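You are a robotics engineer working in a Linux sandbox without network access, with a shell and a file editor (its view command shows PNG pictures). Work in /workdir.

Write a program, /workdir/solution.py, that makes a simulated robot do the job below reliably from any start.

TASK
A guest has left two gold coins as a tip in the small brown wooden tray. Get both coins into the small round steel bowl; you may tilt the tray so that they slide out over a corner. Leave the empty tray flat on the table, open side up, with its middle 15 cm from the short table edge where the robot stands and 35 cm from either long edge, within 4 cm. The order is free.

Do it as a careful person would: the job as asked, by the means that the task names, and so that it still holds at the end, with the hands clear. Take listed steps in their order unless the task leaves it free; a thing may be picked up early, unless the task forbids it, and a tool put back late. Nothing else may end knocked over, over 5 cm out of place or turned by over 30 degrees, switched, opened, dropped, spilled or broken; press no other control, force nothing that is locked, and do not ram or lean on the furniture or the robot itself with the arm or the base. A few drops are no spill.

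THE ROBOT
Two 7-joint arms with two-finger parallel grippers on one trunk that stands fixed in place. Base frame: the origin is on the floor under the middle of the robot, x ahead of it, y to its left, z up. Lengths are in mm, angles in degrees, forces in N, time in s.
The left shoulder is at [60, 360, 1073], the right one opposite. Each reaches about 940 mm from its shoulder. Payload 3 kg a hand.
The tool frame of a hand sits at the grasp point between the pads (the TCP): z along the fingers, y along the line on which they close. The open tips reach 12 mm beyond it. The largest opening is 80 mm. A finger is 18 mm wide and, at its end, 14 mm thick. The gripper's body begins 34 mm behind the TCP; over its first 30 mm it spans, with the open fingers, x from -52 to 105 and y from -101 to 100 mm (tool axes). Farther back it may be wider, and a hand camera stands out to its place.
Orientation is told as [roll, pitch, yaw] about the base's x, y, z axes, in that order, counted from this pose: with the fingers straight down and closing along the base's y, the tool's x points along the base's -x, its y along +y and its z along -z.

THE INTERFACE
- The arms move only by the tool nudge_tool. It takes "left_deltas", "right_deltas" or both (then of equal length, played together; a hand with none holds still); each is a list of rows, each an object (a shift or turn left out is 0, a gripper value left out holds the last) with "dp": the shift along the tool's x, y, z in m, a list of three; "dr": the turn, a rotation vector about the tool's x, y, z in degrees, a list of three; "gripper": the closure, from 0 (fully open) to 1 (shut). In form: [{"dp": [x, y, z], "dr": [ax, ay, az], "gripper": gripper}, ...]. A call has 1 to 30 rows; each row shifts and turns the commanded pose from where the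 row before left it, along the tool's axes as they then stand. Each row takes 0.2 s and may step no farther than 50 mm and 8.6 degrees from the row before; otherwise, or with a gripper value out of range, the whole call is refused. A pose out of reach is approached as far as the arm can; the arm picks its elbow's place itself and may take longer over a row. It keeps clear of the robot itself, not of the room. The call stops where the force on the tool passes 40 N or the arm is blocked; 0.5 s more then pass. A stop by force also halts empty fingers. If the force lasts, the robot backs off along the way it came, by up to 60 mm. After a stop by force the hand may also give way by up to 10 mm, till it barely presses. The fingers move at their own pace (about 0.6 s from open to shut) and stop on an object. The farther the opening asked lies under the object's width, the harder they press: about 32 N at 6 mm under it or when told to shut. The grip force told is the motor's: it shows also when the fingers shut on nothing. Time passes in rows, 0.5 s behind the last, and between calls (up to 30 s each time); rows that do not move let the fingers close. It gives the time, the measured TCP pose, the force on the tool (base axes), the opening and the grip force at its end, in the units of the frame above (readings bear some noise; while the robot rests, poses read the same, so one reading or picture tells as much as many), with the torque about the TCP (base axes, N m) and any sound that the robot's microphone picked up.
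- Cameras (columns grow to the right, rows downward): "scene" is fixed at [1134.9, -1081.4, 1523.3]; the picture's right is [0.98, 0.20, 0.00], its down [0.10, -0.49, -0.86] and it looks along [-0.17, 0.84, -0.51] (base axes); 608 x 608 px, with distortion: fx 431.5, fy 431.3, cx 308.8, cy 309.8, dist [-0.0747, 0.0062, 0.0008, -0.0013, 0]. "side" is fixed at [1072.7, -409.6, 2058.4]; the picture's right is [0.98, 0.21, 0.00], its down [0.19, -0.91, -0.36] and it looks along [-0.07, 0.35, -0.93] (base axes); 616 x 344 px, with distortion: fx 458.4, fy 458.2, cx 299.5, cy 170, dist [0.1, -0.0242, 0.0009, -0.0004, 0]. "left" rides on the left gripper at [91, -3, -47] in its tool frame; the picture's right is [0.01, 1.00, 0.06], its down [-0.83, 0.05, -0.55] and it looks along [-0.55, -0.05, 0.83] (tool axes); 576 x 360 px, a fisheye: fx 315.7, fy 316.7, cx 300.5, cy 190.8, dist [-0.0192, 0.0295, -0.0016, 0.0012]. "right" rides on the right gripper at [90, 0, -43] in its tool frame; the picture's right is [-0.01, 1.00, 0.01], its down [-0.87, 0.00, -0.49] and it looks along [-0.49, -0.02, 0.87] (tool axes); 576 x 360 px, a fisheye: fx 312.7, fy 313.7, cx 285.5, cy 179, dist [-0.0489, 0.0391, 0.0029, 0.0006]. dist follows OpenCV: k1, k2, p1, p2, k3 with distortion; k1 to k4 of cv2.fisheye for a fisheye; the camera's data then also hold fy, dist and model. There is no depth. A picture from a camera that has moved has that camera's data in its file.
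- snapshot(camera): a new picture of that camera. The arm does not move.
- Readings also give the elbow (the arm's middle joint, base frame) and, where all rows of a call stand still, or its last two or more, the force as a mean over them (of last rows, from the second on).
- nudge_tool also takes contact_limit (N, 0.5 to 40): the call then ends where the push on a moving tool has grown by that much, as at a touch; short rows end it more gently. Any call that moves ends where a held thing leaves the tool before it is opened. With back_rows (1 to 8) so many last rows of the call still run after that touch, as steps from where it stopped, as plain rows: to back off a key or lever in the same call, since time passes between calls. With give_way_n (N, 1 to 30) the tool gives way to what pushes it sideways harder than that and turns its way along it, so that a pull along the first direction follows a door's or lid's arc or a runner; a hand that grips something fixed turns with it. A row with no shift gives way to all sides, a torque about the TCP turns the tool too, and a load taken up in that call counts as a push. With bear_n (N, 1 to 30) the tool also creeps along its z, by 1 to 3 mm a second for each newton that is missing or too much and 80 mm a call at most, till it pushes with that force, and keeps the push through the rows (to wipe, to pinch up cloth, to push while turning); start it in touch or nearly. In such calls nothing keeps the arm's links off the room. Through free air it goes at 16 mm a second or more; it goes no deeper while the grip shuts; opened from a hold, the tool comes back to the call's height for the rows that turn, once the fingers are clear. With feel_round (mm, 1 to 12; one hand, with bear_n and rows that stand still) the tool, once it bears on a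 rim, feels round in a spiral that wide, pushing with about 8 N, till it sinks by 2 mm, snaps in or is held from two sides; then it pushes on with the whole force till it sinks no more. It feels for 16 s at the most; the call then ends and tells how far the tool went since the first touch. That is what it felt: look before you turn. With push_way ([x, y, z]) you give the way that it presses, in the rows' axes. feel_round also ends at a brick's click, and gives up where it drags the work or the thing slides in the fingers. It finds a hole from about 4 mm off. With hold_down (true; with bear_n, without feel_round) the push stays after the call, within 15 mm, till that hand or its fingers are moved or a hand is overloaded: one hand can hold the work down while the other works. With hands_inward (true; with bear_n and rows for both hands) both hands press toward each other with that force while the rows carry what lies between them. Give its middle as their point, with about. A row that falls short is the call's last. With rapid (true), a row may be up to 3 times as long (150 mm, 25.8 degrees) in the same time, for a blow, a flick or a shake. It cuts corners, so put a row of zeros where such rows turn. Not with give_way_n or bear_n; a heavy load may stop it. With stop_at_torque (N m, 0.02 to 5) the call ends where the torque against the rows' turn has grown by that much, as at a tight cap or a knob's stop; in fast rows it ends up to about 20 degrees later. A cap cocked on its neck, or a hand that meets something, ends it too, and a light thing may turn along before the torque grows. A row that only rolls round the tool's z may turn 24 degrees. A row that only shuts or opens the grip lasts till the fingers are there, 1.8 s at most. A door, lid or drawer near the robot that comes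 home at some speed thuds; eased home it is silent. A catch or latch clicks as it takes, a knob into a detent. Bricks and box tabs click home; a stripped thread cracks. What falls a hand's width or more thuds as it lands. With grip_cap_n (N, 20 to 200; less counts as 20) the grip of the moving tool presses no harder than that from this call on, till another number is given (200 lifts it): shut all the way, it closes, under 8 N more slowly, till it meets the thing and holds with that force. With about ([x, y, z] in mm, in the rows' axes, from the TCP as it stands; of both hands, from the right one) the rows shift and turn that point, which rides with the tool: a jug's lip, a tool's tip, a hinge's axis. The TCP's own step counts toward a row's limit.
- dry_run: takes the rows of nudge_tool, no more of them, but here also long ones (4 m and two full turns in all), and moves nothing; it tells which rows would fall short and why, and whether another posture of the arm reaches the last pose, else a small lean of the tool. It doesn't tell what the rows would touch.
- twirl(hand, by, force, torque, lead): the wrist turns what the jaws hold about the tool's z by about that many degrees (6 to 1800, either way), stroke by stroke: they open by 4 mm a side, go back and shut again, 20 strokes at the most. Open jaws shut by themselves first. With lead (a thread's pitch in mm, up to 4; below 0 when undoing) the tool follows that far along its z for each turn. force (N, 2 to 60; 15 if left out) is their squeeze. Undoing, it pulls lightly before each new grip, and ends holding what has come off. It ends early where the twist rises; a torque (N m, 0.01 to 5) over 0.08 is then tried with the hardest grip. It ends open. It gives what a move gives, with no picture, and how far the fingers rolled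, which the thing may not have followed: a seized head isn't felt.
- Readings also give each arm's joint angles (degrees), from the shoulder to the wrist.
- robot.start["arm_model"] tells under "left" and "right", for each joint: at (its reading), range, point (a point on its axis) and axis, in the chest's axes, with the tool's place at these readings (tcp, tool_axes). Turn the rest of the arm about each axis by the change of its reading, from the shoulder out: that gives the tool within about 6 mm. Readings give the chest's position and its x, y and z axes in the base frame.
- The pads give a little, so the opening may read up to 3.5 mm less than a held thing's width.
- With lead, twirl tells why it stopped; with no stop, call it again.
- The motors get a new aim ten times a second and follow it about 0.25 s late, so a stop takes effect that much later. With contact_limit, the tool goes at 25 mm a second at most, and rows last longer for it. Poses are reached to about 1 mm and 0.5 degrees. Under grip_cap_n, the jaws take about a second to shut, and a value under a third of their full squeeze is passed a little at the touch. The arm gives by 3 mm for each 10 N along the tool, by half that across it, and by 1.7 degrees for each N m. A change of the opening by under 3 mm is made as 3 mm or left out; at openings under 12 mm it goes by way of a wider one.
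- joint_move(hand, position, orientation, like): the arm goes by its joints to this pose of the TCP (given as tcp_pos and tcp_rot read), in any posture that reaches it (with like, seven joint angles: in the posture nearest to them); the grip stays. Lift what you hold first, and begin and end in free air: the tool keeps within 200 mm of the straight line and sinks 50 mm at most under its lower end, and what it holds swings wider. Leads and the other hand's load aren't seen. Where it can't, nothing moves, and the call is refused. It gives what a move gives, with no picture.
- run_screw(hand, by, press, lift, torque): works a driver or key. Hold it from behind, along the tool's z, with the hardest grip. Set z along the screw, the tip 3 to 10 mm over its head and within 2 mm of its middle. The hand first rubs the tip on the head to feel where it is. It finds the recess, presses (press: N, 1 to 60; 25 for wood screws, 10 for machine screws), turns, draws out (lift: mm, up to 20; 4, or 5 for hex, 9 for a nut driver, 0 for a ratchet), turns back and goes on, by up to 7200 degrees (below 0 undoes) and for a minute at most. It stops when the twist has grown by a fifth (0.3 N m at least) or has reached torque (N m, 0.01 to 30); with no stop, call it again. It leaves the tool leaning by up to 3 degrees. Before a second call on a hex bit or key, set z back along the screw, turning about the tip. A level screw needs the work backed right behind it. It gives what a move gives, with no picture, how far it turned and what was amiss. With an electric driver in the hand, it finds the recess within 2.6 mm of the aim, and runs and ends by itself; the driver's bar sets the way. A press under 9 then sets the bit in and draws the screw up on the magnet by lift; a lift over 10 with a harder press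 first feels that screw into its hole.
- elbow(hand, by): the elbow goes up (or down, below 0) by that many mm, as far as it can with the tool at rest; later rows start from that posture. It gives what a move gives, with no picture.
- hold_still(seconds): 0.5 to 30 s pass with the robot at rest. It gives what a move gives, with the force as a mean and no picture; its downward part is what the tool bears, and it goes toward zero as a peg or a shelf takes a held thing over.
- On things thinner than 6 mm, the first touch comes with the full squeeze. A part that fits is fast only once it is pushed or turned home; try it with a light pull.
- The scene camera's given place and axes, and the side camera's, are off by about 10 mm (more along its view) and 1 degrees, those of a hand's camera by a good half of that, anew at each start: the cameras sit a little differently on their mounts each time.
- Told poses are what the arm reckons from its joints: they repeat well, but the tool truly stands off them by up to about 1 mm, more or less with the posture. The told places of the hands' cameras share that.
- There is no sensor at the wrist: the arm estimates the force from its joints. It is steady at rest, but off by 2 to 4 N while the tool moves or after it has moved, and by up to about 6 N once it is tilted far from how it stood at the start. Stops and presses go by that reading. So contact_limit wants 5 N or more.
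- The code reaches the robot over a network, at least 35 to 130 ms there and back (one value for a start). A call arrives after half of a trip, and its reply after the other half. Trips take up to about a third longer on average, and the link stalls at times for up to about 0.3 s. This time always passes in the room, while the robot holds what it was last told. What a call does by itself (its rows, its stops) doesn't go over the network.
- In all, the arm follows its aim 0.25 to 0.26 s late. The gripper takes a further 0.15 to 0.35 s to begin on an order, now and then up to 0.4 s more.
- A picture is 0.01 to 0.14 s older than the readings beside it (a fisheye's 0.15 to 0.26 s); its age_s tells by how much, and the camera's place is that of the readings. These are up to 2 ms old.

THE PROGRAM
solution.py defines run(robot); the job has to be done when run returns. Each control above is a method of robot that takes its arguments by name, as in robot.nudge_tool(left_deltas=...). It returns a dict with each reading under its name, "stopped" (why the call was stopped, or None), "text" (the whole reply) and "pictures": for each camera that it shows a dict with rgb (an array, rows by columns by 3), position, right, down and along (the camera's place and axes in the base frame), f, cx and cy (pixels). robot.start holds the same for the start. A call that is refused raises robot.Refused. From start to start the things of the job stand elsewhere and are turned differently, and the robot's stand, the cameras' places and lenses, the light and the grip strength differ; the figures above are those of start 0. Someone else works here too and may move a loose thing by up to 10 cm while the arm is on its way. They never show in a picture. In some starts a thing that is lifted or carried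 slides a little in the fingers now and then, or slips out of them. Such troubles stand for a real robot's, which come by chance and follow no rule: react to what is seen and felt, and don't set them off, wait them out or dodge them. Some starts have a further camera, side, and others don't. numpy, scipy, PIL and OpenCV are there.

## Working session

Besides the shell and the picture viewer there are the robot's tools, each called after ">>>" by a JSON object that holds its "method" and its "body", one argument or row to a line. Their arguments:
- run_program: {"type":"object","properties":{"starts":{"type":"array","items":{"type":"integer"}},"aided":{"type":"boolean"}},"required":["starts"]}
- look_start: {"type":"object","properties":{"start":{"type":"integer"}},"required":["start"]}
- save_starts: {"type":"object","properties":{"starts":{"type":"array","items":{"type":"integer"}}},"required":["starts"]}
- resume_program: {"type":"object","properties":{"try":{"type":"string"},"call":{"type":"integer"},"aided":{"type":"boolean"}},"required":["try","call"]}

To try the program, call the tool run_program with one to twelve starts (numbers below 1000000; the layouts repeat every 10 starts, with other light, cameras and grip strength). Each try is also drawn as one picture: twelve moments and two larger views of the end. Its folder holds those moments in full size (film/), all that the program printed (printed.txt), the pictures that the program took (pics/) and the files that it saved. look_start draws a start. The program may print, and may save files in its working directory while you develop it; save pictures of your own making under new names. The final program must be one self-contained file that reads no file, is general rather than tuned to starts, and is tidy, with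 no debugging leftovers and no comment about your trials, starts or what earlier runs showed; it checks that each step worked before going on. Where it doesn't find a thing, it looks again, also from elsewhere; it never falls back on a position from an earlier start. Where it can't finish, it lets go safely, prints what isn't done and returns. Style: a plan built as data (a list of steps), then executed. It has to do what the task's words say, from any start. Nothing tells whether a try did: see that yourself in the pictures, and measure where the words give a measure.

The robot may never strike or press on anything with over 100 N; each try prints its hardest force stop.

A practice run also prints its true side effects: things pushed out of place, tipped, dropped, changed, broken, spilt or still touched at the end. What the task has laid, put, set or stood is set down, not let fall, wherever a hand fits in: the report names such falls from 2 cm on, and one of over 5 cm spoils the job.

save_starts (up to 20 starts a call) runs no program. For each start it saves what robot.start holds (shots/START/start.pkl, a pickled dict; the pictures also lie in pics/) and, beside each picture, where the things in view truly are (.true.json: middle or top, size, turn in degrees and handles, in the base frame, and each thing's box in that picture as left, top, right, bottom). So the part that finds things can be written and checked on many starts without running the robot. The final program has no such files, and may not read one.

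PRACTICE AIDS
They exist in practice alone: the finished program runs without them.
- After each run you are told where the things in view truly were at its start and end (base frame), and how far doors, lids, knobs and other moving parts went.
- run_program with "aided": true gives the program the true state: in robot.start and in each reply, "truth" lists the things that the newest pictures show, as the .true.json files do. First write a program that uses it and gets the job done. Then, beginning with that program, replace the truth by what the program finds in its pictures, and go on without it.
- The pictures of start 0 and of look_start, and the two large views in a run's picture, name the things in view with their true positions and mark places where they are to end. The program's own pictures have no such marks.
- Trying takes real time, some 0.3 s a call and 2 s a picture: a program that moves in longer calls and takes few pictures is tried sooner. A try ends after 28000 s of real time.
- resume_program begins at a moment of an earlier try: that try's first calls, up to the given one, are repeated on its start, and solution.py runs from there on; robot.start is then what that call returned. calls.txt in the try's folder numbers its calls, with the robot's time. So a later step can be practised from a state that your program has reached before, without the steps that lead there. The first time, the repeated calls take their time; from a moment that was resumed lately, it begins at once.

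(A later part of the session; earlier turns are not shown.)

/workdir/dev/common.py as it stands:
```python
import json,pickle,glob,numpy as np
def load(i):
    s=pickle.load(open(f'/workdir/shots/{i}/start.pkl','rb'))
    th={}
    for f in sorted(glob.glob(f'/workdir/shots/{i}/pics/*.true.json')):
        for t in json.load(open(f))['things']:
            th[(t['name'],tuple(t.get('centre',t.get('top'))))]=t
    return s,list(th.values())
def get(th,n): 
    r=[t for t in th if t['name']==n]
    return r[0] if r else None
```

View /workdir/dev/m1.png

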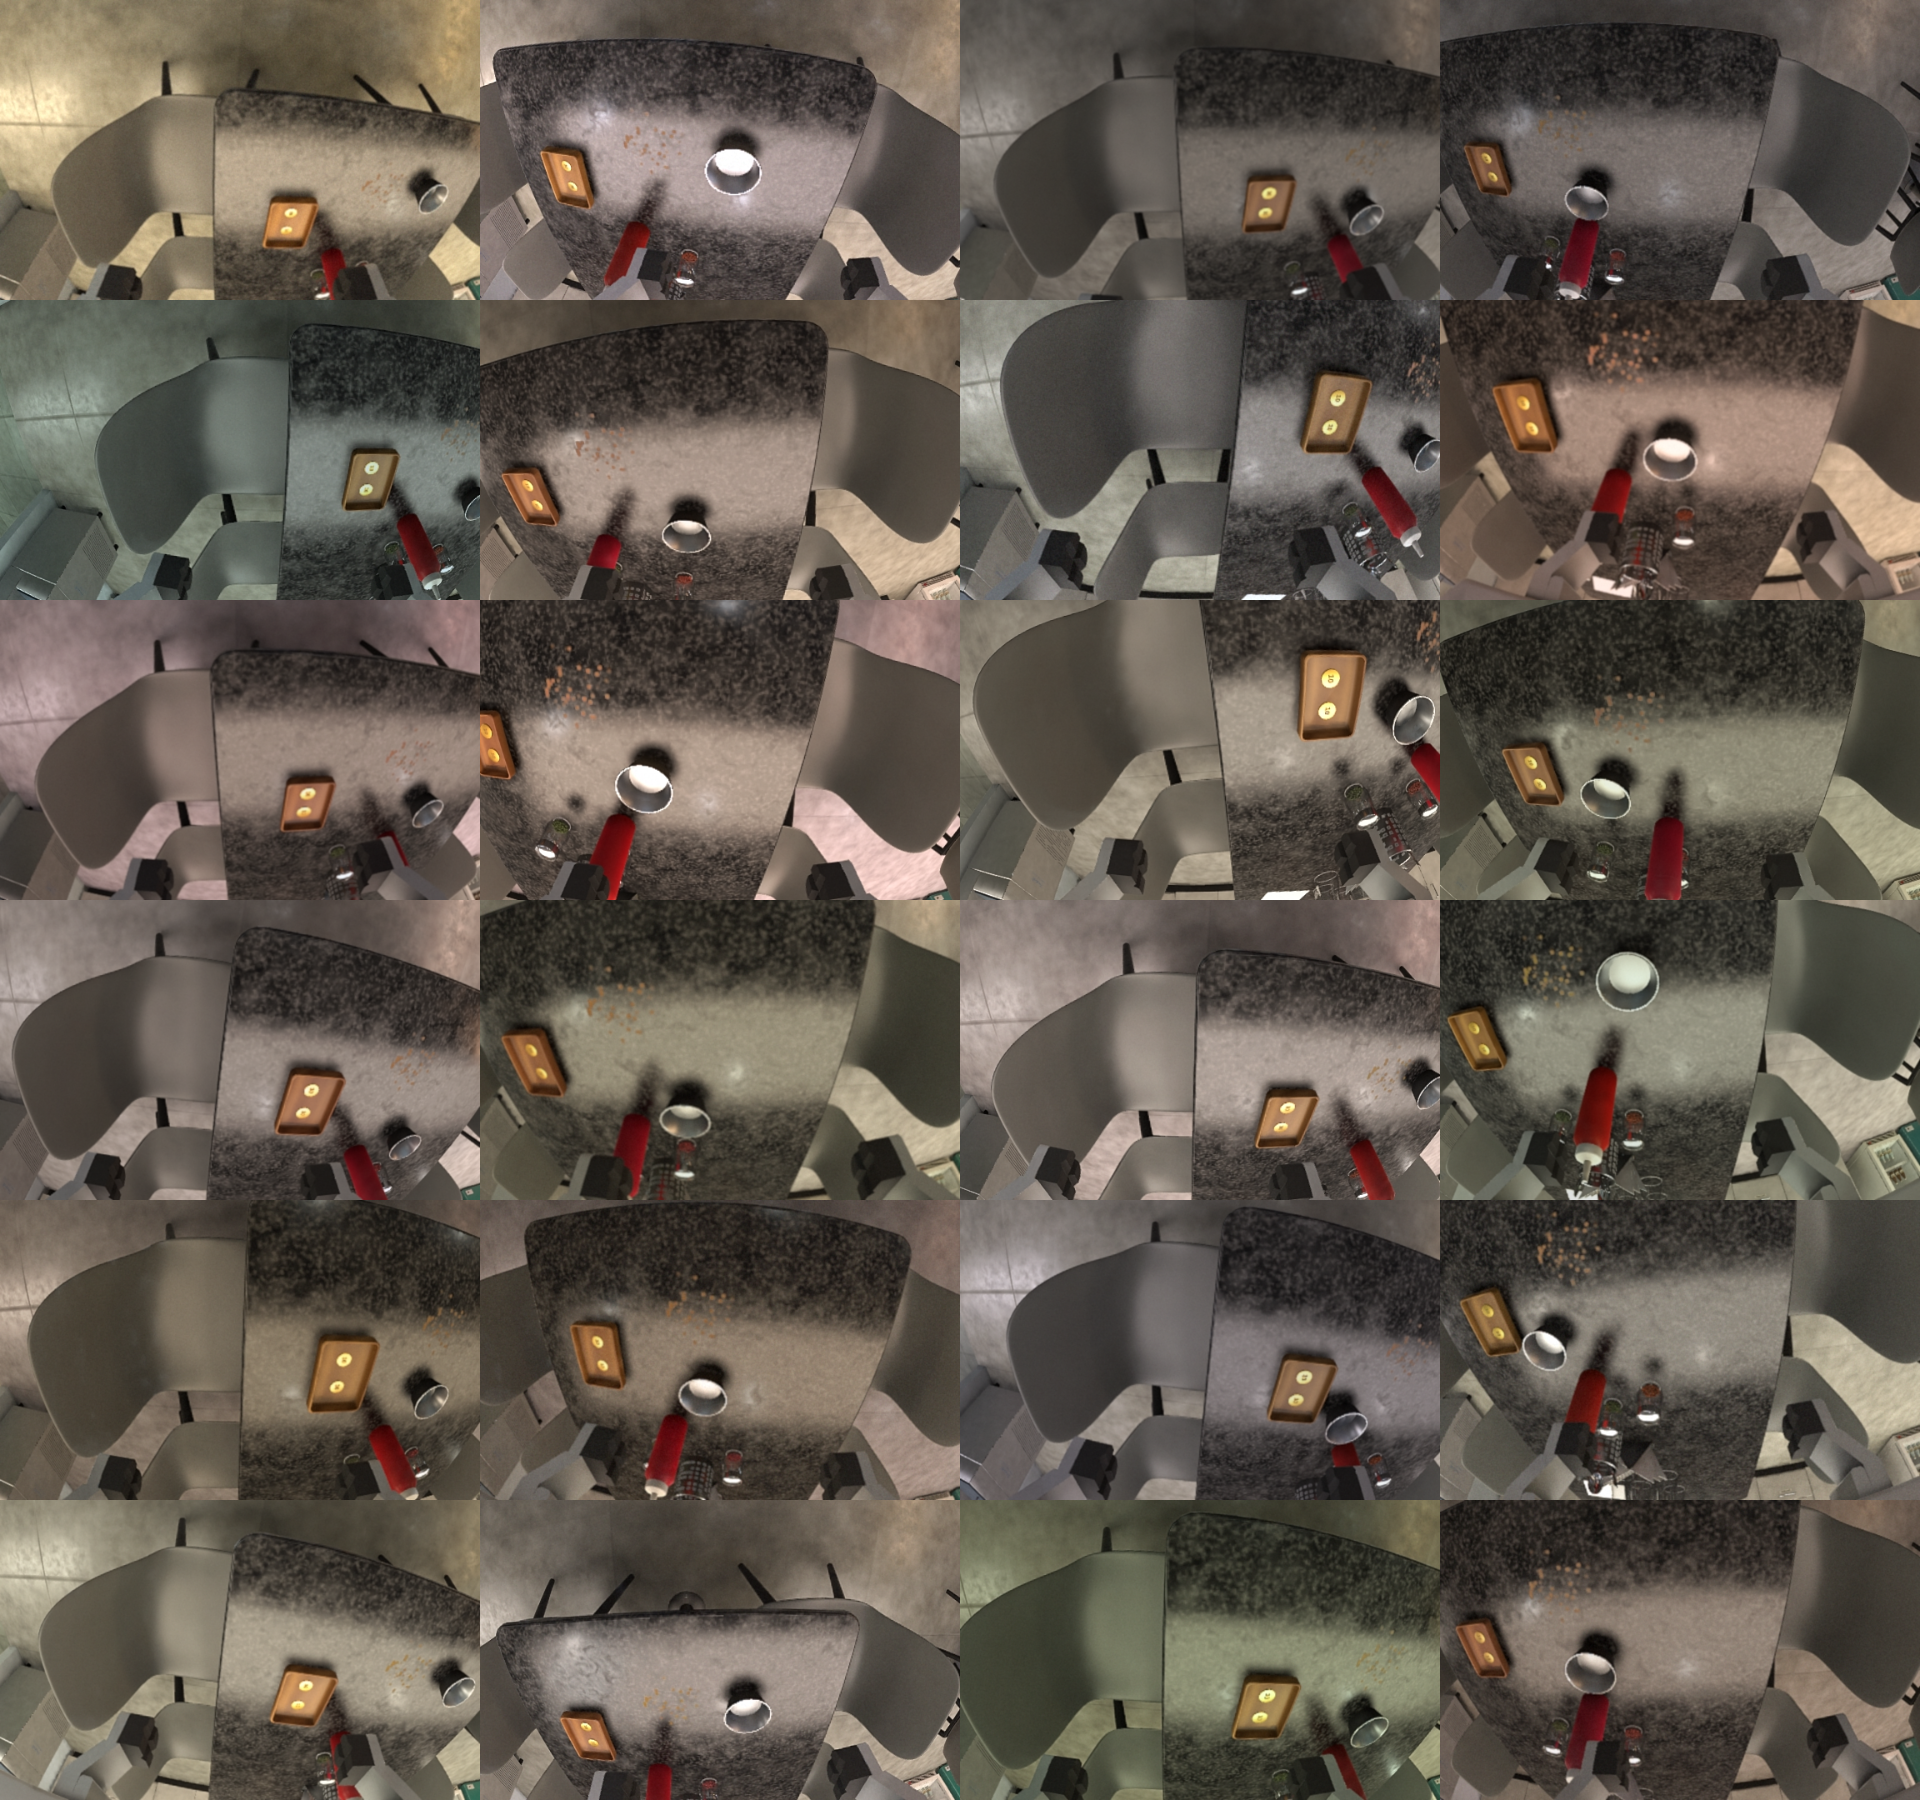

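```bash
cd /workdir/dev; python3 -c "
from common import *
import cv2
rows=[]
for i in range(0,12,3):
    r=[]
    for j in (i,i+1,i+2):
        s,_=load(j)
        print(j,{c:p['rgb'].shape for c,p in s['pictures'].items()},[ (round(p['f']),p['model']) for p in s['pictures'].values()], s['pictures']['side']['position'])
        r+= [cv2.resize(s['pictures']['scene']['rgb'],(320,320)),cv2.resize(s['pictures']['side']['rgb'],(360,320))]
    rows.append(np.hstack(r))
cv2.imwrite('m2.png',np.vstack(rows)[:,:,::-1])
s,_=load(5)
a=s['pictures']['right']['rgb'][30:200,320:576]
s,_=load(13)
b=s['pictures']['scene']['rgb'][280:450,340:596]
cv2.imwrite('m3.png',cv2.resize(np.vstack([a,b]),None,fx=4,fy=4,interpolation=cv2.INTER_CUBIC)[:,:,::-1])
"
```

```text
0 {'scene': (608, 608, 3), 'right': (360, 576, 3), 'left': (360, 576, 3), 'side': (344, 616, 3)} [(432, 'radial'), (313, 'fisheye'), (316, 'fisheye'), (458, 'radial')] [1072.7 -409.6 2058.4]
1 {'scene': (608, 608, 3), 'right': (360, 576, 3), 'left': (360, 576, 3), 'side': (344, 616, 3)} [(613, 'radial'), (325, 'fisheye'), (325, 'fisheye'), (458, 'radial')] [1162.1 -177.6 2091.3]
2 {'scene': (608, 608, 3), 'right': (360, 576, 3), 'left': (360, 576, 3), 'side': (344, 616, 3)} [(443, 'radial'), (326, 'fisheye'), (321, 'fisheye'), (437, 'radial')] [1609.3 -438.7 1797.2]
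3 {'scene': (608, 608, 3), 'right': (360, 576, 3), 'left': (360, 576, 3), 'side': (344, 616, 3)} [(793, 'radial'), (324, 'fisheye'), (307, 'fisheye'), (472, 'radial')] [1194.7 -984.3 1565.9]
4 {'scene': (608, 608, 3), 'right': (360, 576, 3), 'left': (360, 576, 3), 'side': (344, 616, 3)} [(582, 'radial'), (320, 'fisheye'), (310, 'fisheye'), (433, 'radial')] [1653.3 -830.3 1515.7]
5 {'scene': (608, 608, 3), 'right': (360, 576, 3), 'left': (360, 576, 3), 'side': (344, 616, 3)} [(548, 'radial'), (316, 'fisheye'), (302, 'fisheye'), (422, 'radial')] [ 982.1 1023.  1712.4]
6 {'scene': (608, 608, 3), 'right': (360, 576, 3), 'left': (360, 576, 3), 'side': (344, 616, 3)} [(450, 'radial'), (316, 'fisheye'), (322, 'fisheye'), (440, 'radial')] [1516.2 -489.4 1867.2]
7 {'scene': (608, 608, 3), 'right': (360, 576, 3), 'left': (360, 576, 3), 'side': (344, 616, 3)} [(449, 'radial'), (317, 'fisheye'), (306, 'fisheye'), (432, 'radial')] [1004.8  224.4 2105.4]
8 {'scene': (608, 608, 3), 'right': (360, 576, 3), 'left': (360, 576, 3), 'side': (344, 616, 3)} [(491, 'radial'), (331, 'fisheye'), (316, 'fisheye'), (431, 'radial')] [1568.2 -750.1 1577.6]
9 {'scene': (608, 608, 3), 'right': (360, 576, 3), 'left': (360, 576, 3), 'side': (344, 616, 3)} [(777, 'radial'), (324, 'fisheye'), (322, 'fisheye'), (460, 'radial')] [1238.  -823.3 1661.5]
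10 {'scene': (608, 608, 3), 'right': (360, 576, 3), 'left': (360, 576, 3), 'side': (344, 616, 3)} [(564, 'radial'), (310, 'fisheye'), (328, 'fisheye'), (454, 'radial')] [1068.9 -338.4 2077.6]
11 {'scene': (608, 608, 3), 'right': (360, 576, 3), 'left': (360, 576, 3), 'side': (344, 616, 3)} [(421, 'radial'), (321, 'fisheye'), (320, 'fisheye'), (437, 'radial')] [ 948.4  113.1 2096.9]
```

View /workdir/dev/m2.png

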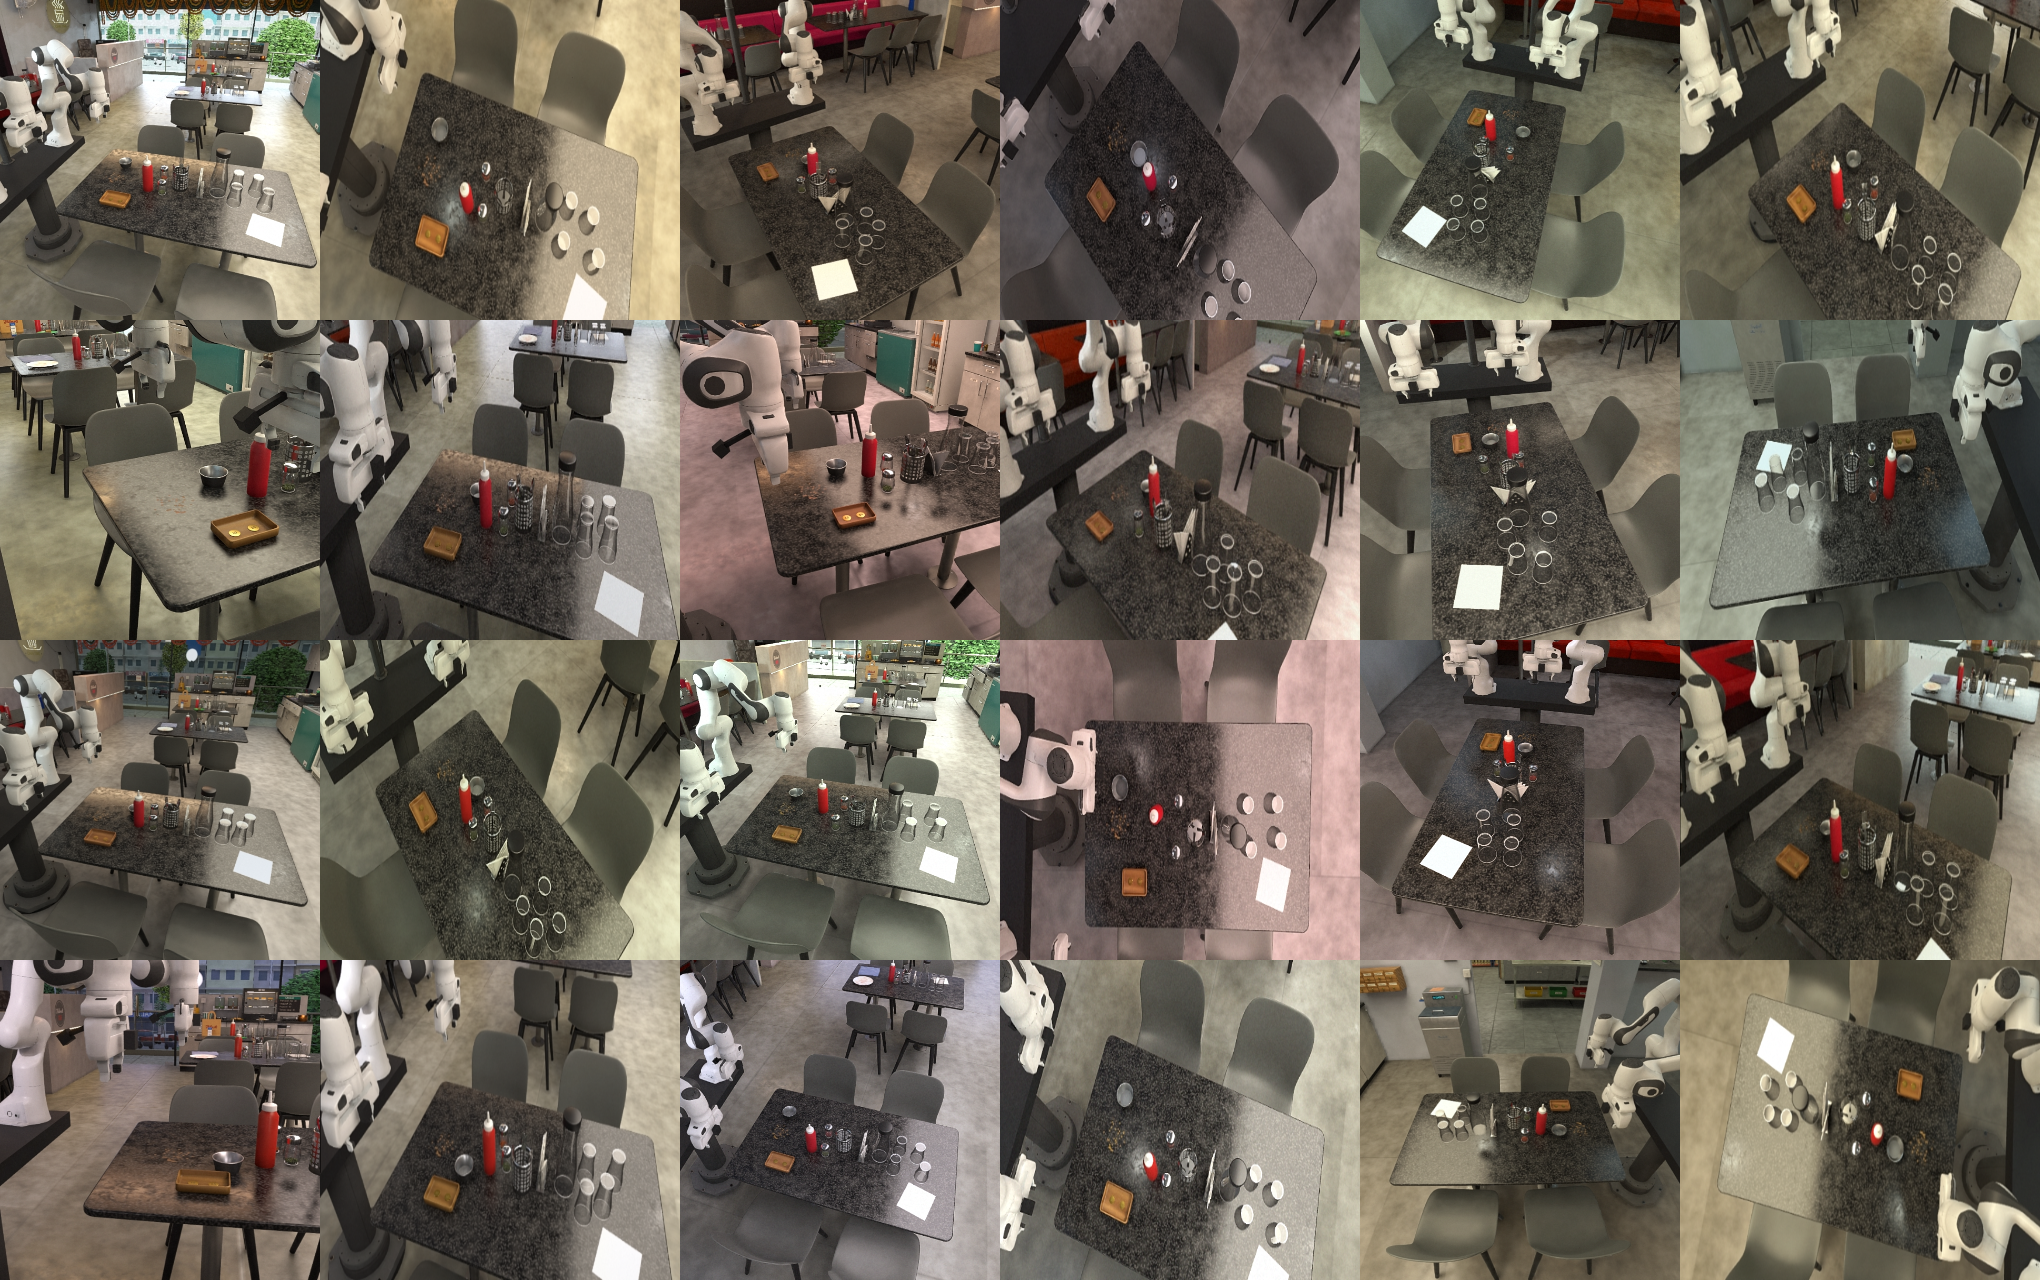

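View /workdir/dev/m3.png

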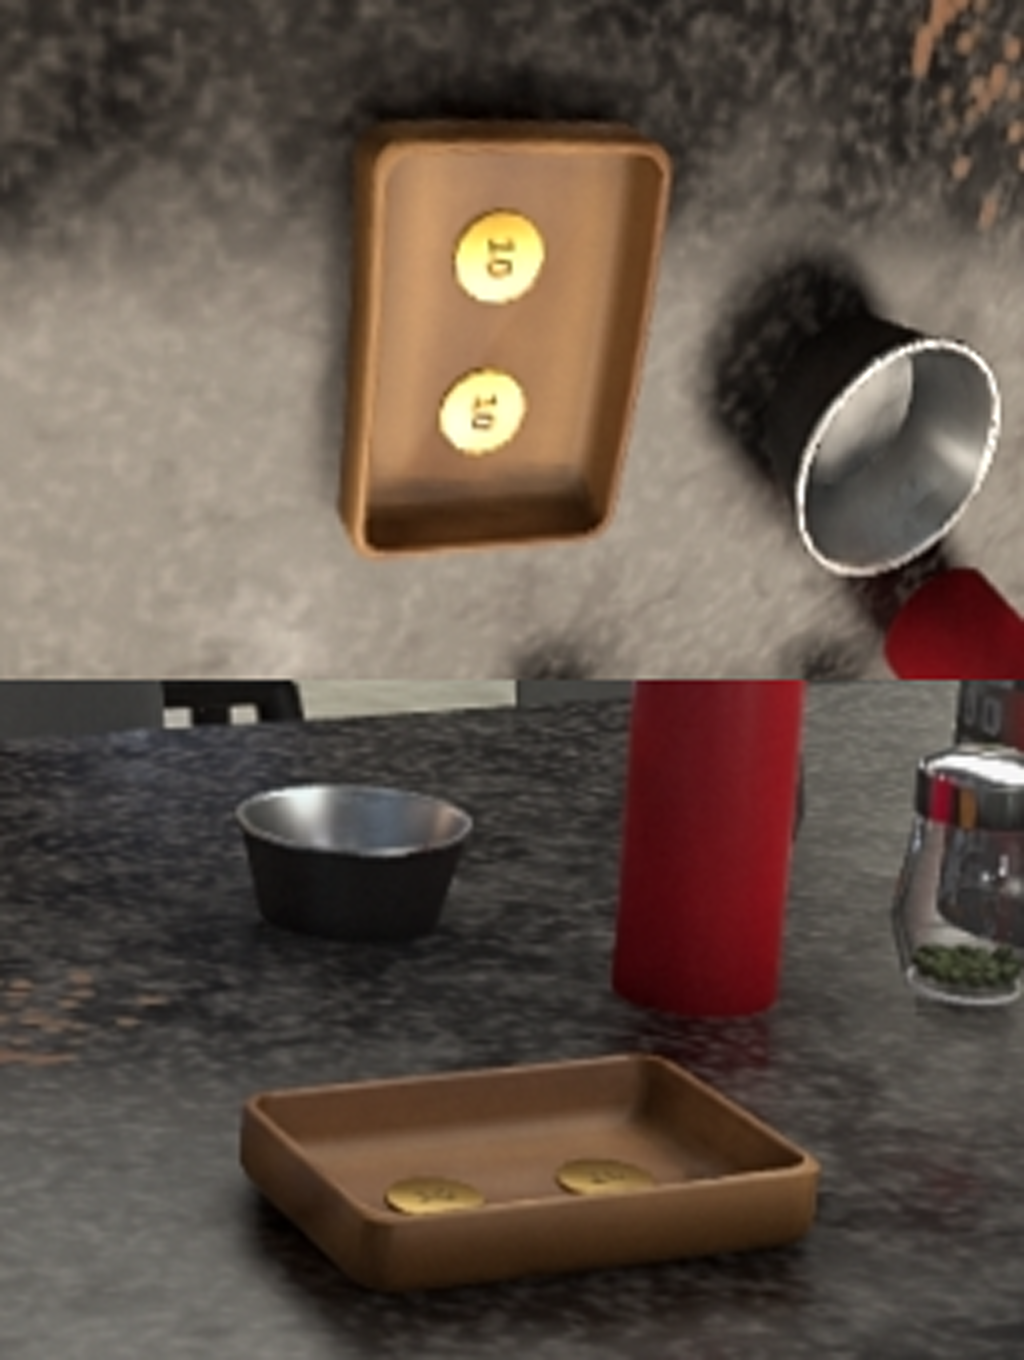

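```bash
cd /workdir; cat > dev/lib0.py <<'E'
import numpy as np, pickle
from scipy.spatial.transform import Rotation as Rot
R0=np.diag([-1.,1,-1])
def ori(yaw=0,pitch=0,roll=0): return Rot.from_euler('xyz',[roll,pitch,yaw],degrees=True).as_matrix()@R0
class B:
    def __init__(s,robot): s.r=robot; s.last=robot.start; s.log=[]
    def pose(s,h):
        r=s.last[h+'_tcp_rot']; return np.array(s.last[h+'_tcp_pos'],float), ori(r[2],r[1],r[0])
    def show(s,h,tag=''):
        l=s.last; print(tag,'t',l['clock'],l[h+'_tcp_pos'],l[h+'_tcp_rot'],'F',l[h+'_ft_force'],'w',l[h+'_gripper_width'],l[h+'_gripper_force'],l['stopped'],list(l['pictures']))
    def move(s,h,p,R=None,g=None,step=40,**kw):
        p0,Ra=s.pose(h); R=Ra if R is None else R; p=np.array(p,float)
        rv=Rot.from_matrix(Ra.T@R).as_rotvec()
        n=int(max(1,np.ceil(np.linalg.norm(p-p0)/step),np.ceil(np.degrees(np.linalg.norm(rv))/8)))
        rows=[]
        for i in range(n):
            Ri=Ra@Rot.from_rotvec(rv*i/n).as_matrix()
            row={'dp':(Ri.T@(p-p0)/n/1000).tolist(),'dr':np.degrees(rv/n).tolist()}
            if g is not None: row['gripper']=1-g/80
            rows.append(row)
        for i in range(0,n,30):
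            s.last=s.r.nudge_tool(**{h+'_deltas':rows[i:i+30]},**kw)
            if s.last['stopped']: break
        s.show(h,'move')
    def grip(s,h,w,**kw):
        s.last=s.r.nudge_tool(**{h+'_deltas':[{'gripper':1-w/80}]},**kw); s.show(h,'grip')
    def snap(s,c):
        r=s.r.snapshot(camera=c); return r
E
cat dev/lib0.py > solution.py; cat >> solution.py <<'E'
def run(robot):
    b=B(robot); T=robot.start['truth']; print(T)
    T=T['things'] if isinstance(T,dict) else T
    coins=[t for t in T if t['name']=='coin']; tray=[t for t in T if t['name']=='bill tray'][0]
    h='right'; R=ori(tray['yaw'])
    c=np.array(coins[0]['centre']); z=coins[0]['foot_top_z'][0]
    b.move(h,[c[0],c[1],z+120],R,g=42); print(b.last['text']); print(b.last.keys())
    b.snap('right')
    b.move('left',[c[0]-30,c[1]+260,z+110],ori(-90,-25)); b.snap('left')
    b.move(h,[c[0],c[1],z+22],R); b.snap('right'); b.snap('left')
    b.move(h,[c[0],c[1],z+4],R,step=1.5,contact_limit=6); print(b.last['text'])
    b.last=robot.hold_still(seconds=0.5); b.show(h,'hold'); print(b.last['text'])
    b.grip(h,0); b.snap('right')
    b.move(h,[c[0],c[1],z+50],R,step=10); r=b.snap('right'); print(r['truth']); b.snap('left'); print(r['text'])
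E
```

```text
(no output)
```

>>> {"method": "run_program", "body": {
  "starts": [0],
  "aided": true
}}

```text
start 0: the program ran to its end; ended at 15 s after 14 calls; force stops 0; side effects: coin is still touched; picture: runs/002_start0/film.png
truly, at the start (base frame, mm): coin middle [698.0, -236.0, 754.0], turned -5.0 degrees; small steel bowl middle [666.0, 103.0, 767.0], turned 5.0 degrees; coin middle [751.0, -241.0, 754.0], turned -5.0 degrees; bill tray middle [725.0, -238.0, 760.0], turned -5.0 degrees; first aisle table top [1069.0, -75.0, 749.0], turned -5.0 degrees; nozzle cap middle [867.0, -107.0, 936.0], turned 32.0 degrees
truly, at the end (base frame, mm): coin middle [698.0, -237.0, 791.0], turned -5.0 degrees; small steel bowl middle [666.0, 103.0, 767.0], turned 5.0 degrees; coin middle [751.0, -240.0, 754.0], turned -5.0 degrees; bill tray middle [725.0, -236.0, 760.0], turned -5.0 degrees; first aisle table top [1069.0, -75.0, 749.0], turned -5.0 degrees; ketchup bottle middle [867.0, -107.0, 829.0], turned 32.0 degrees; nozzle cap middle [867.0, -107.0, 936.0], turned 32.0 degrees; jar cap middle [936.0, 6.0, 822.0], turned 67.0 degrees; jar cap middle [950.0, -128.0, 822.0], turned -167.0 degrees; oregano jar middle [950.0, -128.0, 780.0], turned -167.0 degrees; chilli flakes jar middle [936.0, 6.0, 780.0], turned 67.0 degrees; spoon middle [1015.0, -76.0, 832.0], turned -148.0 degrees; fork middle [1037.0, -34.0, 834.0], turned 91.0 degrees; cutlery holder middle [1038.0, -62.0, 806.0], turned -48.0 degrees; spoon middle [1062.0, -74.0, 832.0], turned -28.0 degrees
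 -0.02]
right_gripper_width: 42.0
right_gripper_force: 0.1
right_joint angles: [5.6, 44.1, 5.6, 101.9, -6.8, 34.5, 20.2]
right_elbow: [337.1, -325.0, 1243.1]
chest position: [0.2, -0.0, 1073.0]
chest axes: [[1.0, 0.0, 0.0], [0.0, 1.0, 0.0], [0.0, 0.0, 1.0]]
grip t 12.9 [698.0, -235.5, 765.4] [0.1, 0.1, -5.0] F [-0.3, -0.3, -1.2] w 23.5 32.5 None []
move t 14.3 [698.1, -235.9, 802.2] [0.1, 0.1, -5.0] F [0.0, 0.5, -2.8] w 23.5 32.2 None []
[{'name': 'coin', 'centre': [698.0, -237.0, 791.0], 'size': [25.0, 25.0, 2.0], 'yaw': -5.0, 'tilt': 0, 'foot_top_z': [790.0, 792.0]}, {'name': 'small steel bowl', 'centre': [666.0, 103.0, 767.0], 'size': [84.0, 80.0, 37.0], 'yaw': 5.0, 'tilt': 0, 'foot_top_z': [749.0, 785.0]}, {'name': 'coin', 'centre': [751.0, -240.0, 754.0], 'size': [25.0, 25.0, 2.0], 'yaw': -5.0, 'tilt': 0, 'foot_top_z': [753.0, 755.0]}, {'name': 'bill tray', 'centre': [725.0, -236.0, 760.0], 'size': [139.0, 96.0, 23.0], 'yaw': -5.0, 'tilt': 0, 'foot_top_z': [749.0, 772.0]}, {'name': 'first aisle table', 'top': [1069.0, -75.0, 749.0], 'size': [1160.0, 660.0], 'yaw': -5.0}, {'name': 'ketchup bottle', 'centre': [867.0, -107.0, 829.0], 'size': [56.0, 56.0, 160.0], 'yaw': 32.0, 'tilt': 0, 'foot_top_z': [749.0, 909.0]}, {'name': 'nozzle cap', 'centre': [867.0, -107.0, 936.0], 'size': [40.0, 40.0, 52.0], 'yaw': 32.0, 'tilt': 0, 'foot_top_z': [910.0, 962.0]}, {'name': 'jar cap', 'centre': [936.0, 6.0, 822.0], 'size': [45.0, 45.0, 21.0], 'yaw': 67.0, 'tilt': 0, 'foot_top_z': [812.0, 833.0]}, {'name': 'jar cap', 'centre': [950.0, -128.0, 822.0], 'size': [45.0, 45.0, 21.0], 'yaw': -167.0, 'tilt': 0, 'foot_top_z': [812.0, 833.0]}, {'name': 'oregano jar', 'centre': [950.0, -128.0, 780.0], 'size': [54.0, 51.0, 62.0], 'yaw': -167.0, 'tilt': 0, 'foot_top_z': [749.0, 811.0]}, {'name':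 'chilli flakes jar', 'centre': [936.0, 6.0, 780.0], 'size': [54.0, 51.0, 62.0], 'yaw': 67.0, 'tilt': 0, 'foot_top_z': [749.0, 811.0]}, {'name': 'spoon', 'centre': [1015.0, -76.0, 832.0], 'size': [162.0, 36.0, 8.0], 'yaw': -148.0, 'tilt': 76, 'foot_top_z': [753.0, 912.0]}, {'name': 'fork', 'centre': [1037.0, -34.0, 834.0], 'size': [166.0, 22.0, 3.0], 'yaw': 91.0, 'tilt': 77, 'foot_top_z': [753.0, 915.0]}, {'name': 'cutlery holder', 'centre': [1038.0, -62.0, 806.0], 'size': [86.0, 86.0, 115.0], 'yaw': -48.0, 'tilt': 0, 'foot_top_z': [749.0, 864.0]}, {'name': 'spoon', 'centre': [1062.0, -74.0, 832.0], 'size': [162.0, 36.0, 8.0], 'yaw': -28.0, 'tilt': 76, 'foot_top_z': [753.0, 912.0]}]
taken
```

```bash
cd /workdir/runs/002_start0; ls . pics; cat calls.txt; cut -c1-260 printed.txt | grep -v -E "^(left|chest|right_(el|jo|gr))"; cd pics; python3 -c "
import cv2,glob,numpy as np
f=sorted(glob.glob('*.png')); f=[x for x in f if not x.startswith('000')]; print(f)
im=[cv2.imread(x) for x in f]
while len(im)%3: im.append(im[0]*0)
cv2.imwrite('/workdir/dev/m.png',np.vstack([np.hstack(im[i:i+3]) for i in range(0,len(im),3)]))"
```

```text
.:
calls.txt
film
film.png
pics
printed.txt
solution.py

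pics:
000_left.json
000_left.png
000_right.json
000_right.png
000_scene.json
000_scene.png
000_side.json
000_side.png
002_right.json
002_right.png
005_left.json
005_left.png
007_right.json
007_right.png
008_left.json
008_left.png
013_right.json
013_right.png
015_right.json
015_right.png
016_left.json
016_left.png
1 2.6 s nudge_tool
2 2.6 s snapshot
3 5.7 s nudge_tool
4 5.8 s snapshot
5 7.1 s nudge_tool
6 7.2 s snapshot
7 7.2 s snapshot
8 10.0 s nudge_tool
9 11.2 s hold_still
10 12.9 s nudge_tool
11 13.0 s snapshot
12 14.3 s nudge_tool
13 14.4 s snapshot
14 14.5 s snapshot
[{'name': 'coin', 'centre': [698.0, -236.0, 754.0], 'size': [25.0, 25.0, 2.0], 'yaw': -5.0, 'tilt': 0, 'foot_top_z': [753.0, 755.0]}, {'name': 'small steel bowl', 'centre': [666.0, 103.0, 767.0], 'size': [84.0, 80.0, 37.0], 'yaw': 5.0, 'tilt': 0, 'foot_top_z':
move t 2.6 [697.8, -236.0, 872.7] [0.0, 0.1, -4.9] F [-0.7, -0.4, -0.9] w 42.0 0.1 None []
clock: 2.6
right_tcp_pos: [697.8, -236.0, 872.7]
right_tcp_rot: [0.0, 0.1, -4.9]
right_ft_force: [-0.7, -0.4, -0.9]
right_wrist_torque: [-0.06, -0.14, 0.05]
right joints allow a turn about the tool's z of: [130.0, -250.0]
dict_keys(['stopped', 'text', 'clock', 'left_tcp_pos', 'left_tcp_rot', 'left_ft_force', 'left_wrist_torque', 'left_gripper_width', 'left_gripper_force', 'left_joint angles', 'left_elbow', 'right_tcp_pos', 'right_tcp_rot', 'right_ft_force', 'right_wrist_torque'
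move t 5.7 [668.7, 23.9, 862.2] [0.0, -25.0, -90.0] F [0.9, -1.9, 1.6] w 80.1 0.0 None []
move t 7.1 [697.6, -235.6, 775.4] [0.1, 0.1, -4.9] F [-1.6, -1.0, -1.0] w 42.0 0.1 None []
move t 10.0 [697.9, -235.4, 765.3] [0.0, 0.1, -5.0] F [-0.6, -0.2, -1.1] w 42.0 0.1 stopped in row 11 (right hand): the force on the tool changed by as much as was asked; the commanded pose now lies on the row's line, as far along as the tool got []
clock: 10.0
right_tcp_pos: [697.9, -235.4, 765.3]
right_tcp_rot: [0.0, 0.1, -5.0]
right_ft_force: [-0.6, -0.2, -1.1]
right_wrist_torque: [0.05, 0.02, -0.03]
right joints allow a turn about the tool's z of: [130.0, -260.0]
stopped in row 11 (right hand): the force on the tool changed by as much as was asked; the commanded pose now lies on the row's line, as far along as the tool got
hold t 11.2 [697.9, -235.4, 765.3] [0.1, 0.1, -5.0] F [-0.3, -0.1, -1.4] w 42.0 0.1 None []
clock: 11.2
right_tcp_pos: [697.9, -235.4, 765.3]
right_tcp_rot: [0.1, 0.1, -5.0]
right_ft_force: [-0.3, -0.1, -1.4]
right_mean force: [-0.27, -0.1, -1.39]
right_wrist_torque: [0.05, 0.01, -0.02]
grip t 12.9 [698.0, -235.5, 765.4] [0.1, 0.1, -5.0] F [-0.3, -0.3, -1.2] w 23.5 32.5 None []
move t 14.3 [698.1, -235.9, 802.2] [0.1, 0.1, -5.0] F [0.0, 0.5, -2.8] w 23.5 32.2 None []
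[{'name': 'coin', 'centre': [698.0, -237.0, 791.0], 'size': [25.0, 25.0, 2.0], 'yaw': -5.0, 'tilt': 0, 'foot_top_z': [790.0, 792.0]}, {'name': 'small steel bowl', 'centre': [666.0, 103.0, 767.0], 'size': [84.0, 80.0, 37.0], 'yaw': 5.0, 'tilt': 0, 'foot_top_z':
taken
['002_right.png', '005_left.png', '007_right.png', '008_left.png', '013_right.png', '015_right.png', '016_left.png']
```

View /workdir/dev/m.png

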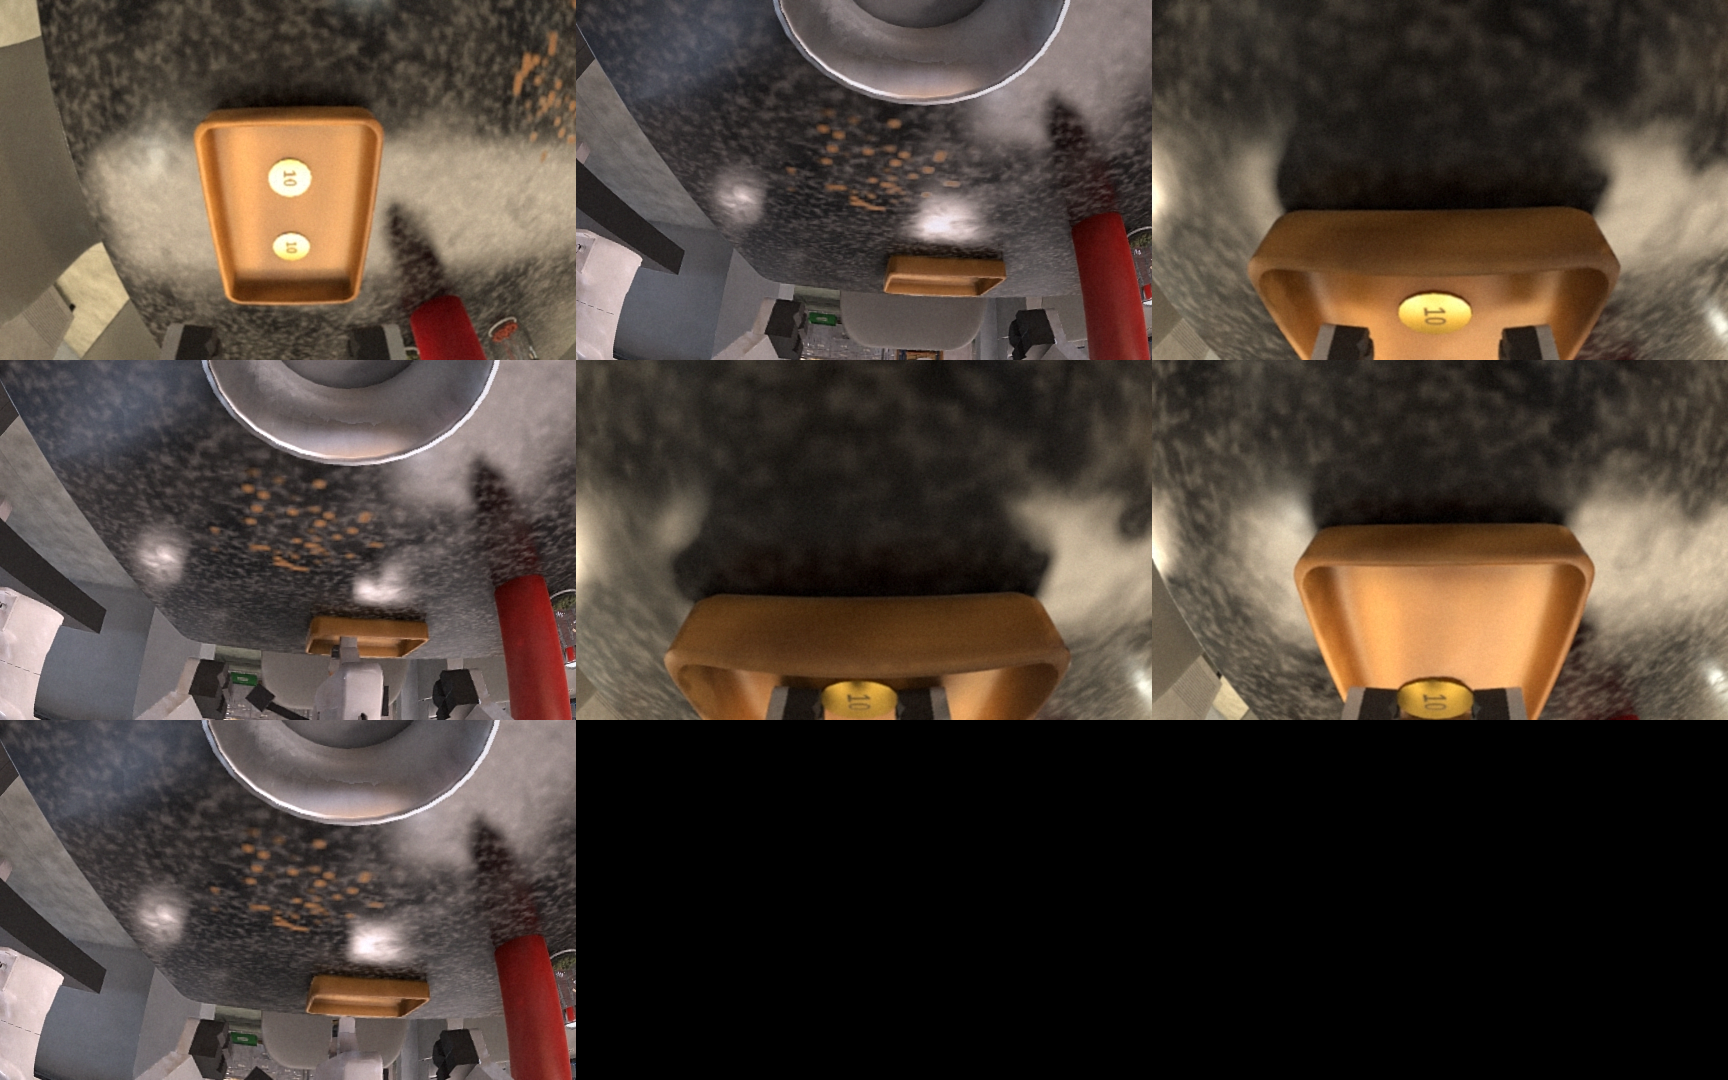

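View /workdir/runs/002_start0/film.png

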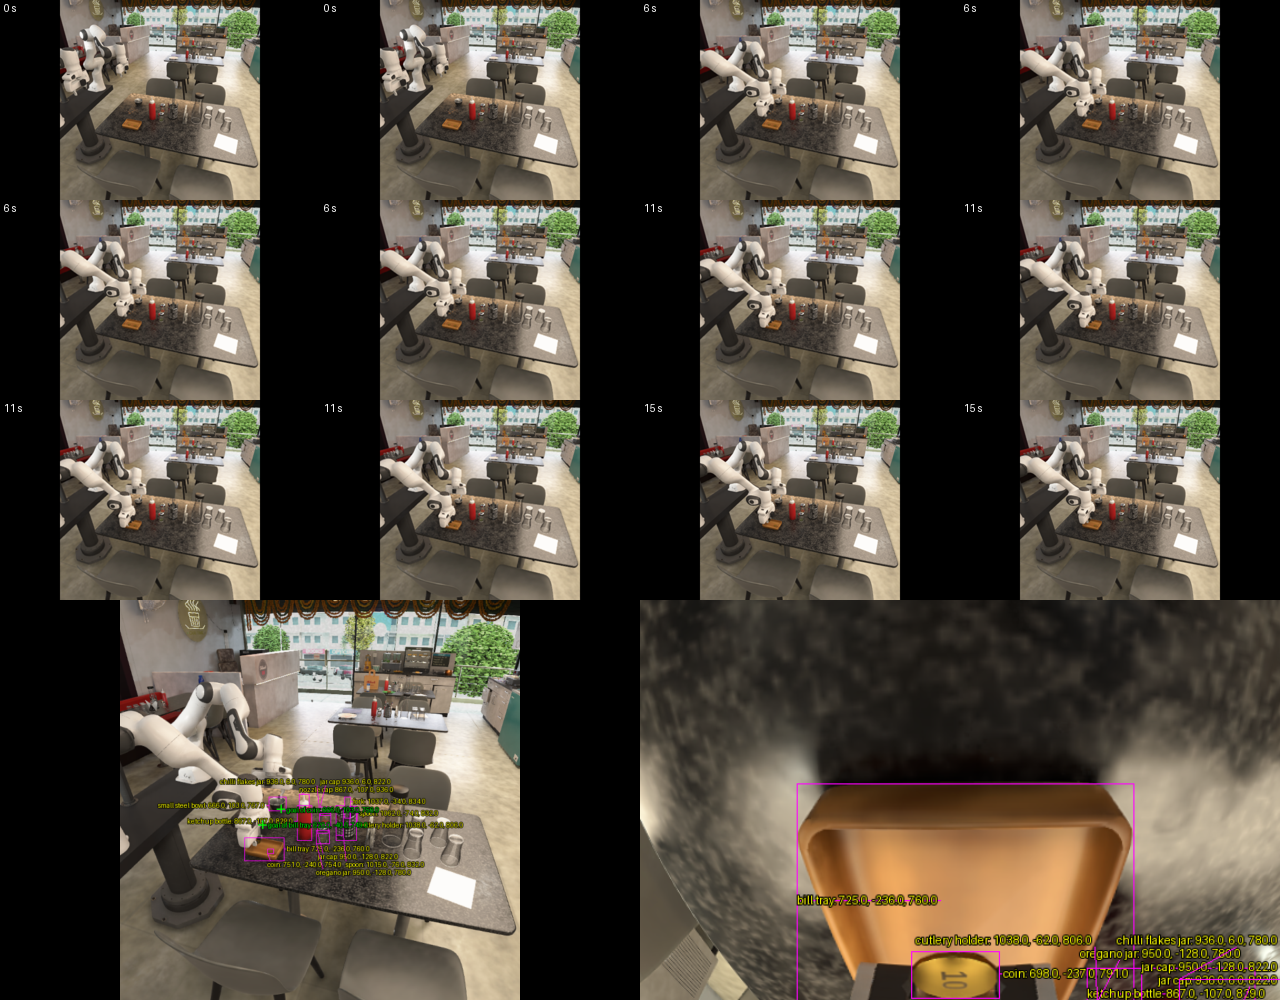

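```bash
cd /workdir/dev; python3 -c "
from common import *
from lib0 import *
for i in range(20):
    s,th=load(i)
    o=[]
    for h in ('left','right'):
        r=s[h+'_tcp_rot']; R=ori(r[2],r[1],r[0]); p=s['pictures'][h]
        o+=[np.round(R.T@(p['position']-s[h+'_tcp_pos'])), np.round(R.T@p['along'],2), round(p['cy'])]
    print(i,*o)
"
```

```text
0 [ 90.  -3. -47.] [-0.55 -0.05  0.83] 191 [ 91.   0. -44.] [-0.49 -0.02  0.87] 179
1 [ 86.   2. -44.] [-0.51  0.01  0.86] 178 [ 90.  -4. -44.] [-0.51 -0.04  0.86] 190
2 [ 89.  -1. -41.] [-0.5   0.01  0.87] 179 [ 89.  -6. -45.] [-0.49 -0.06  0.87] 176
3 [ 88.   0. -41.] [-0.61 -0.03  0.79] 180 [ 95.   4. -46.] [-0.57  0.04  0.82] 176
4 [ 87.  -3. -44.] [-0.5   0.01  0.87] 187 [ 94.  -2. -44.] [-0.56 -0.06  0.83] 174
5 [ 84.   0. -44.] [-0.53 -0.02  0.85] 185 [ 89.  -3. -43.] [-0.61 -0.04  0.79] 182
6 [ 83.   2. -44.] [-0.57  0.01  0.82] 179 [ 95.   0. -47.] [-0.5   0.06  0.86] 184
7 [ 84.   2. -42.] [-0.59  0.05  0.81] 178 [ 91.   4. -47.] [-0.55  0.04  0.83] 190
8 [ 87.  -2. -47.] [-0.52 -0.02  0.85] 185 [ 90.   3. -42.] [-0.5   0.05  0.87] 174
9 [ 82.  -2. -43.] [-0.62 -0.05  0.78] 182 [ 85.  -3. -41.] [-0.55 -0.01  0.83] 187
10 [ 88.  -0. -44.] [-0.53  0.05  0.85] 179 [ 88.  -3. -46.] [-0.6  -0.01  0.8 ] 184
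11 [ 88.  -7. -46.] [-0.61 -0.03  0.79] 185 [ 94.   3. -45.] [-0.55 -0.    0.84] 185
12 [ 85.  -5. -45.] [-0.5   0.03  0.87] 173 [ 93.  -5. -44.] [-0.56 -0.05  0.83] 184
13 [ 90.  -7. -43.] [-0.56 -0.03  0.83] 180 [ 88.  -1. -40.] [-0.53 -0.01  0.85] 183
14 [ 91.   2. -44.] [-0.57 -0.06  0.82] 181 [ 83.  -6. -41.] [-0.61  0.01  0.79] 187
15 [ 94.   2. -47.] [-0.53  0.03  0.85] 174 [ 93.  -0. -45.] [-0.54  0.05  0.84] 191
16 [ 93.  -5. -45.] [-0.57  0.03  0.82] 179 [ 87.  -4. -44.] [-0.52  0.05  0.85] 181
17 [ 91.   5. -44.] [-0.62  0.02  0.79] 182 [ 85.  -3. -42.] [-0.61 -0.03  0.79] 186
18 [ 84.  -1. -44.] [-0.55 -0.01  0.83] 180 [ 92.   3. -46.] [-0.61  0.03  0.79] 191
19 [ 88.   1. -47.] [-0.58  0.06  0.82] 177 [ 85.   1. -43.] [-0.53 -0.04  0.85] 179
```

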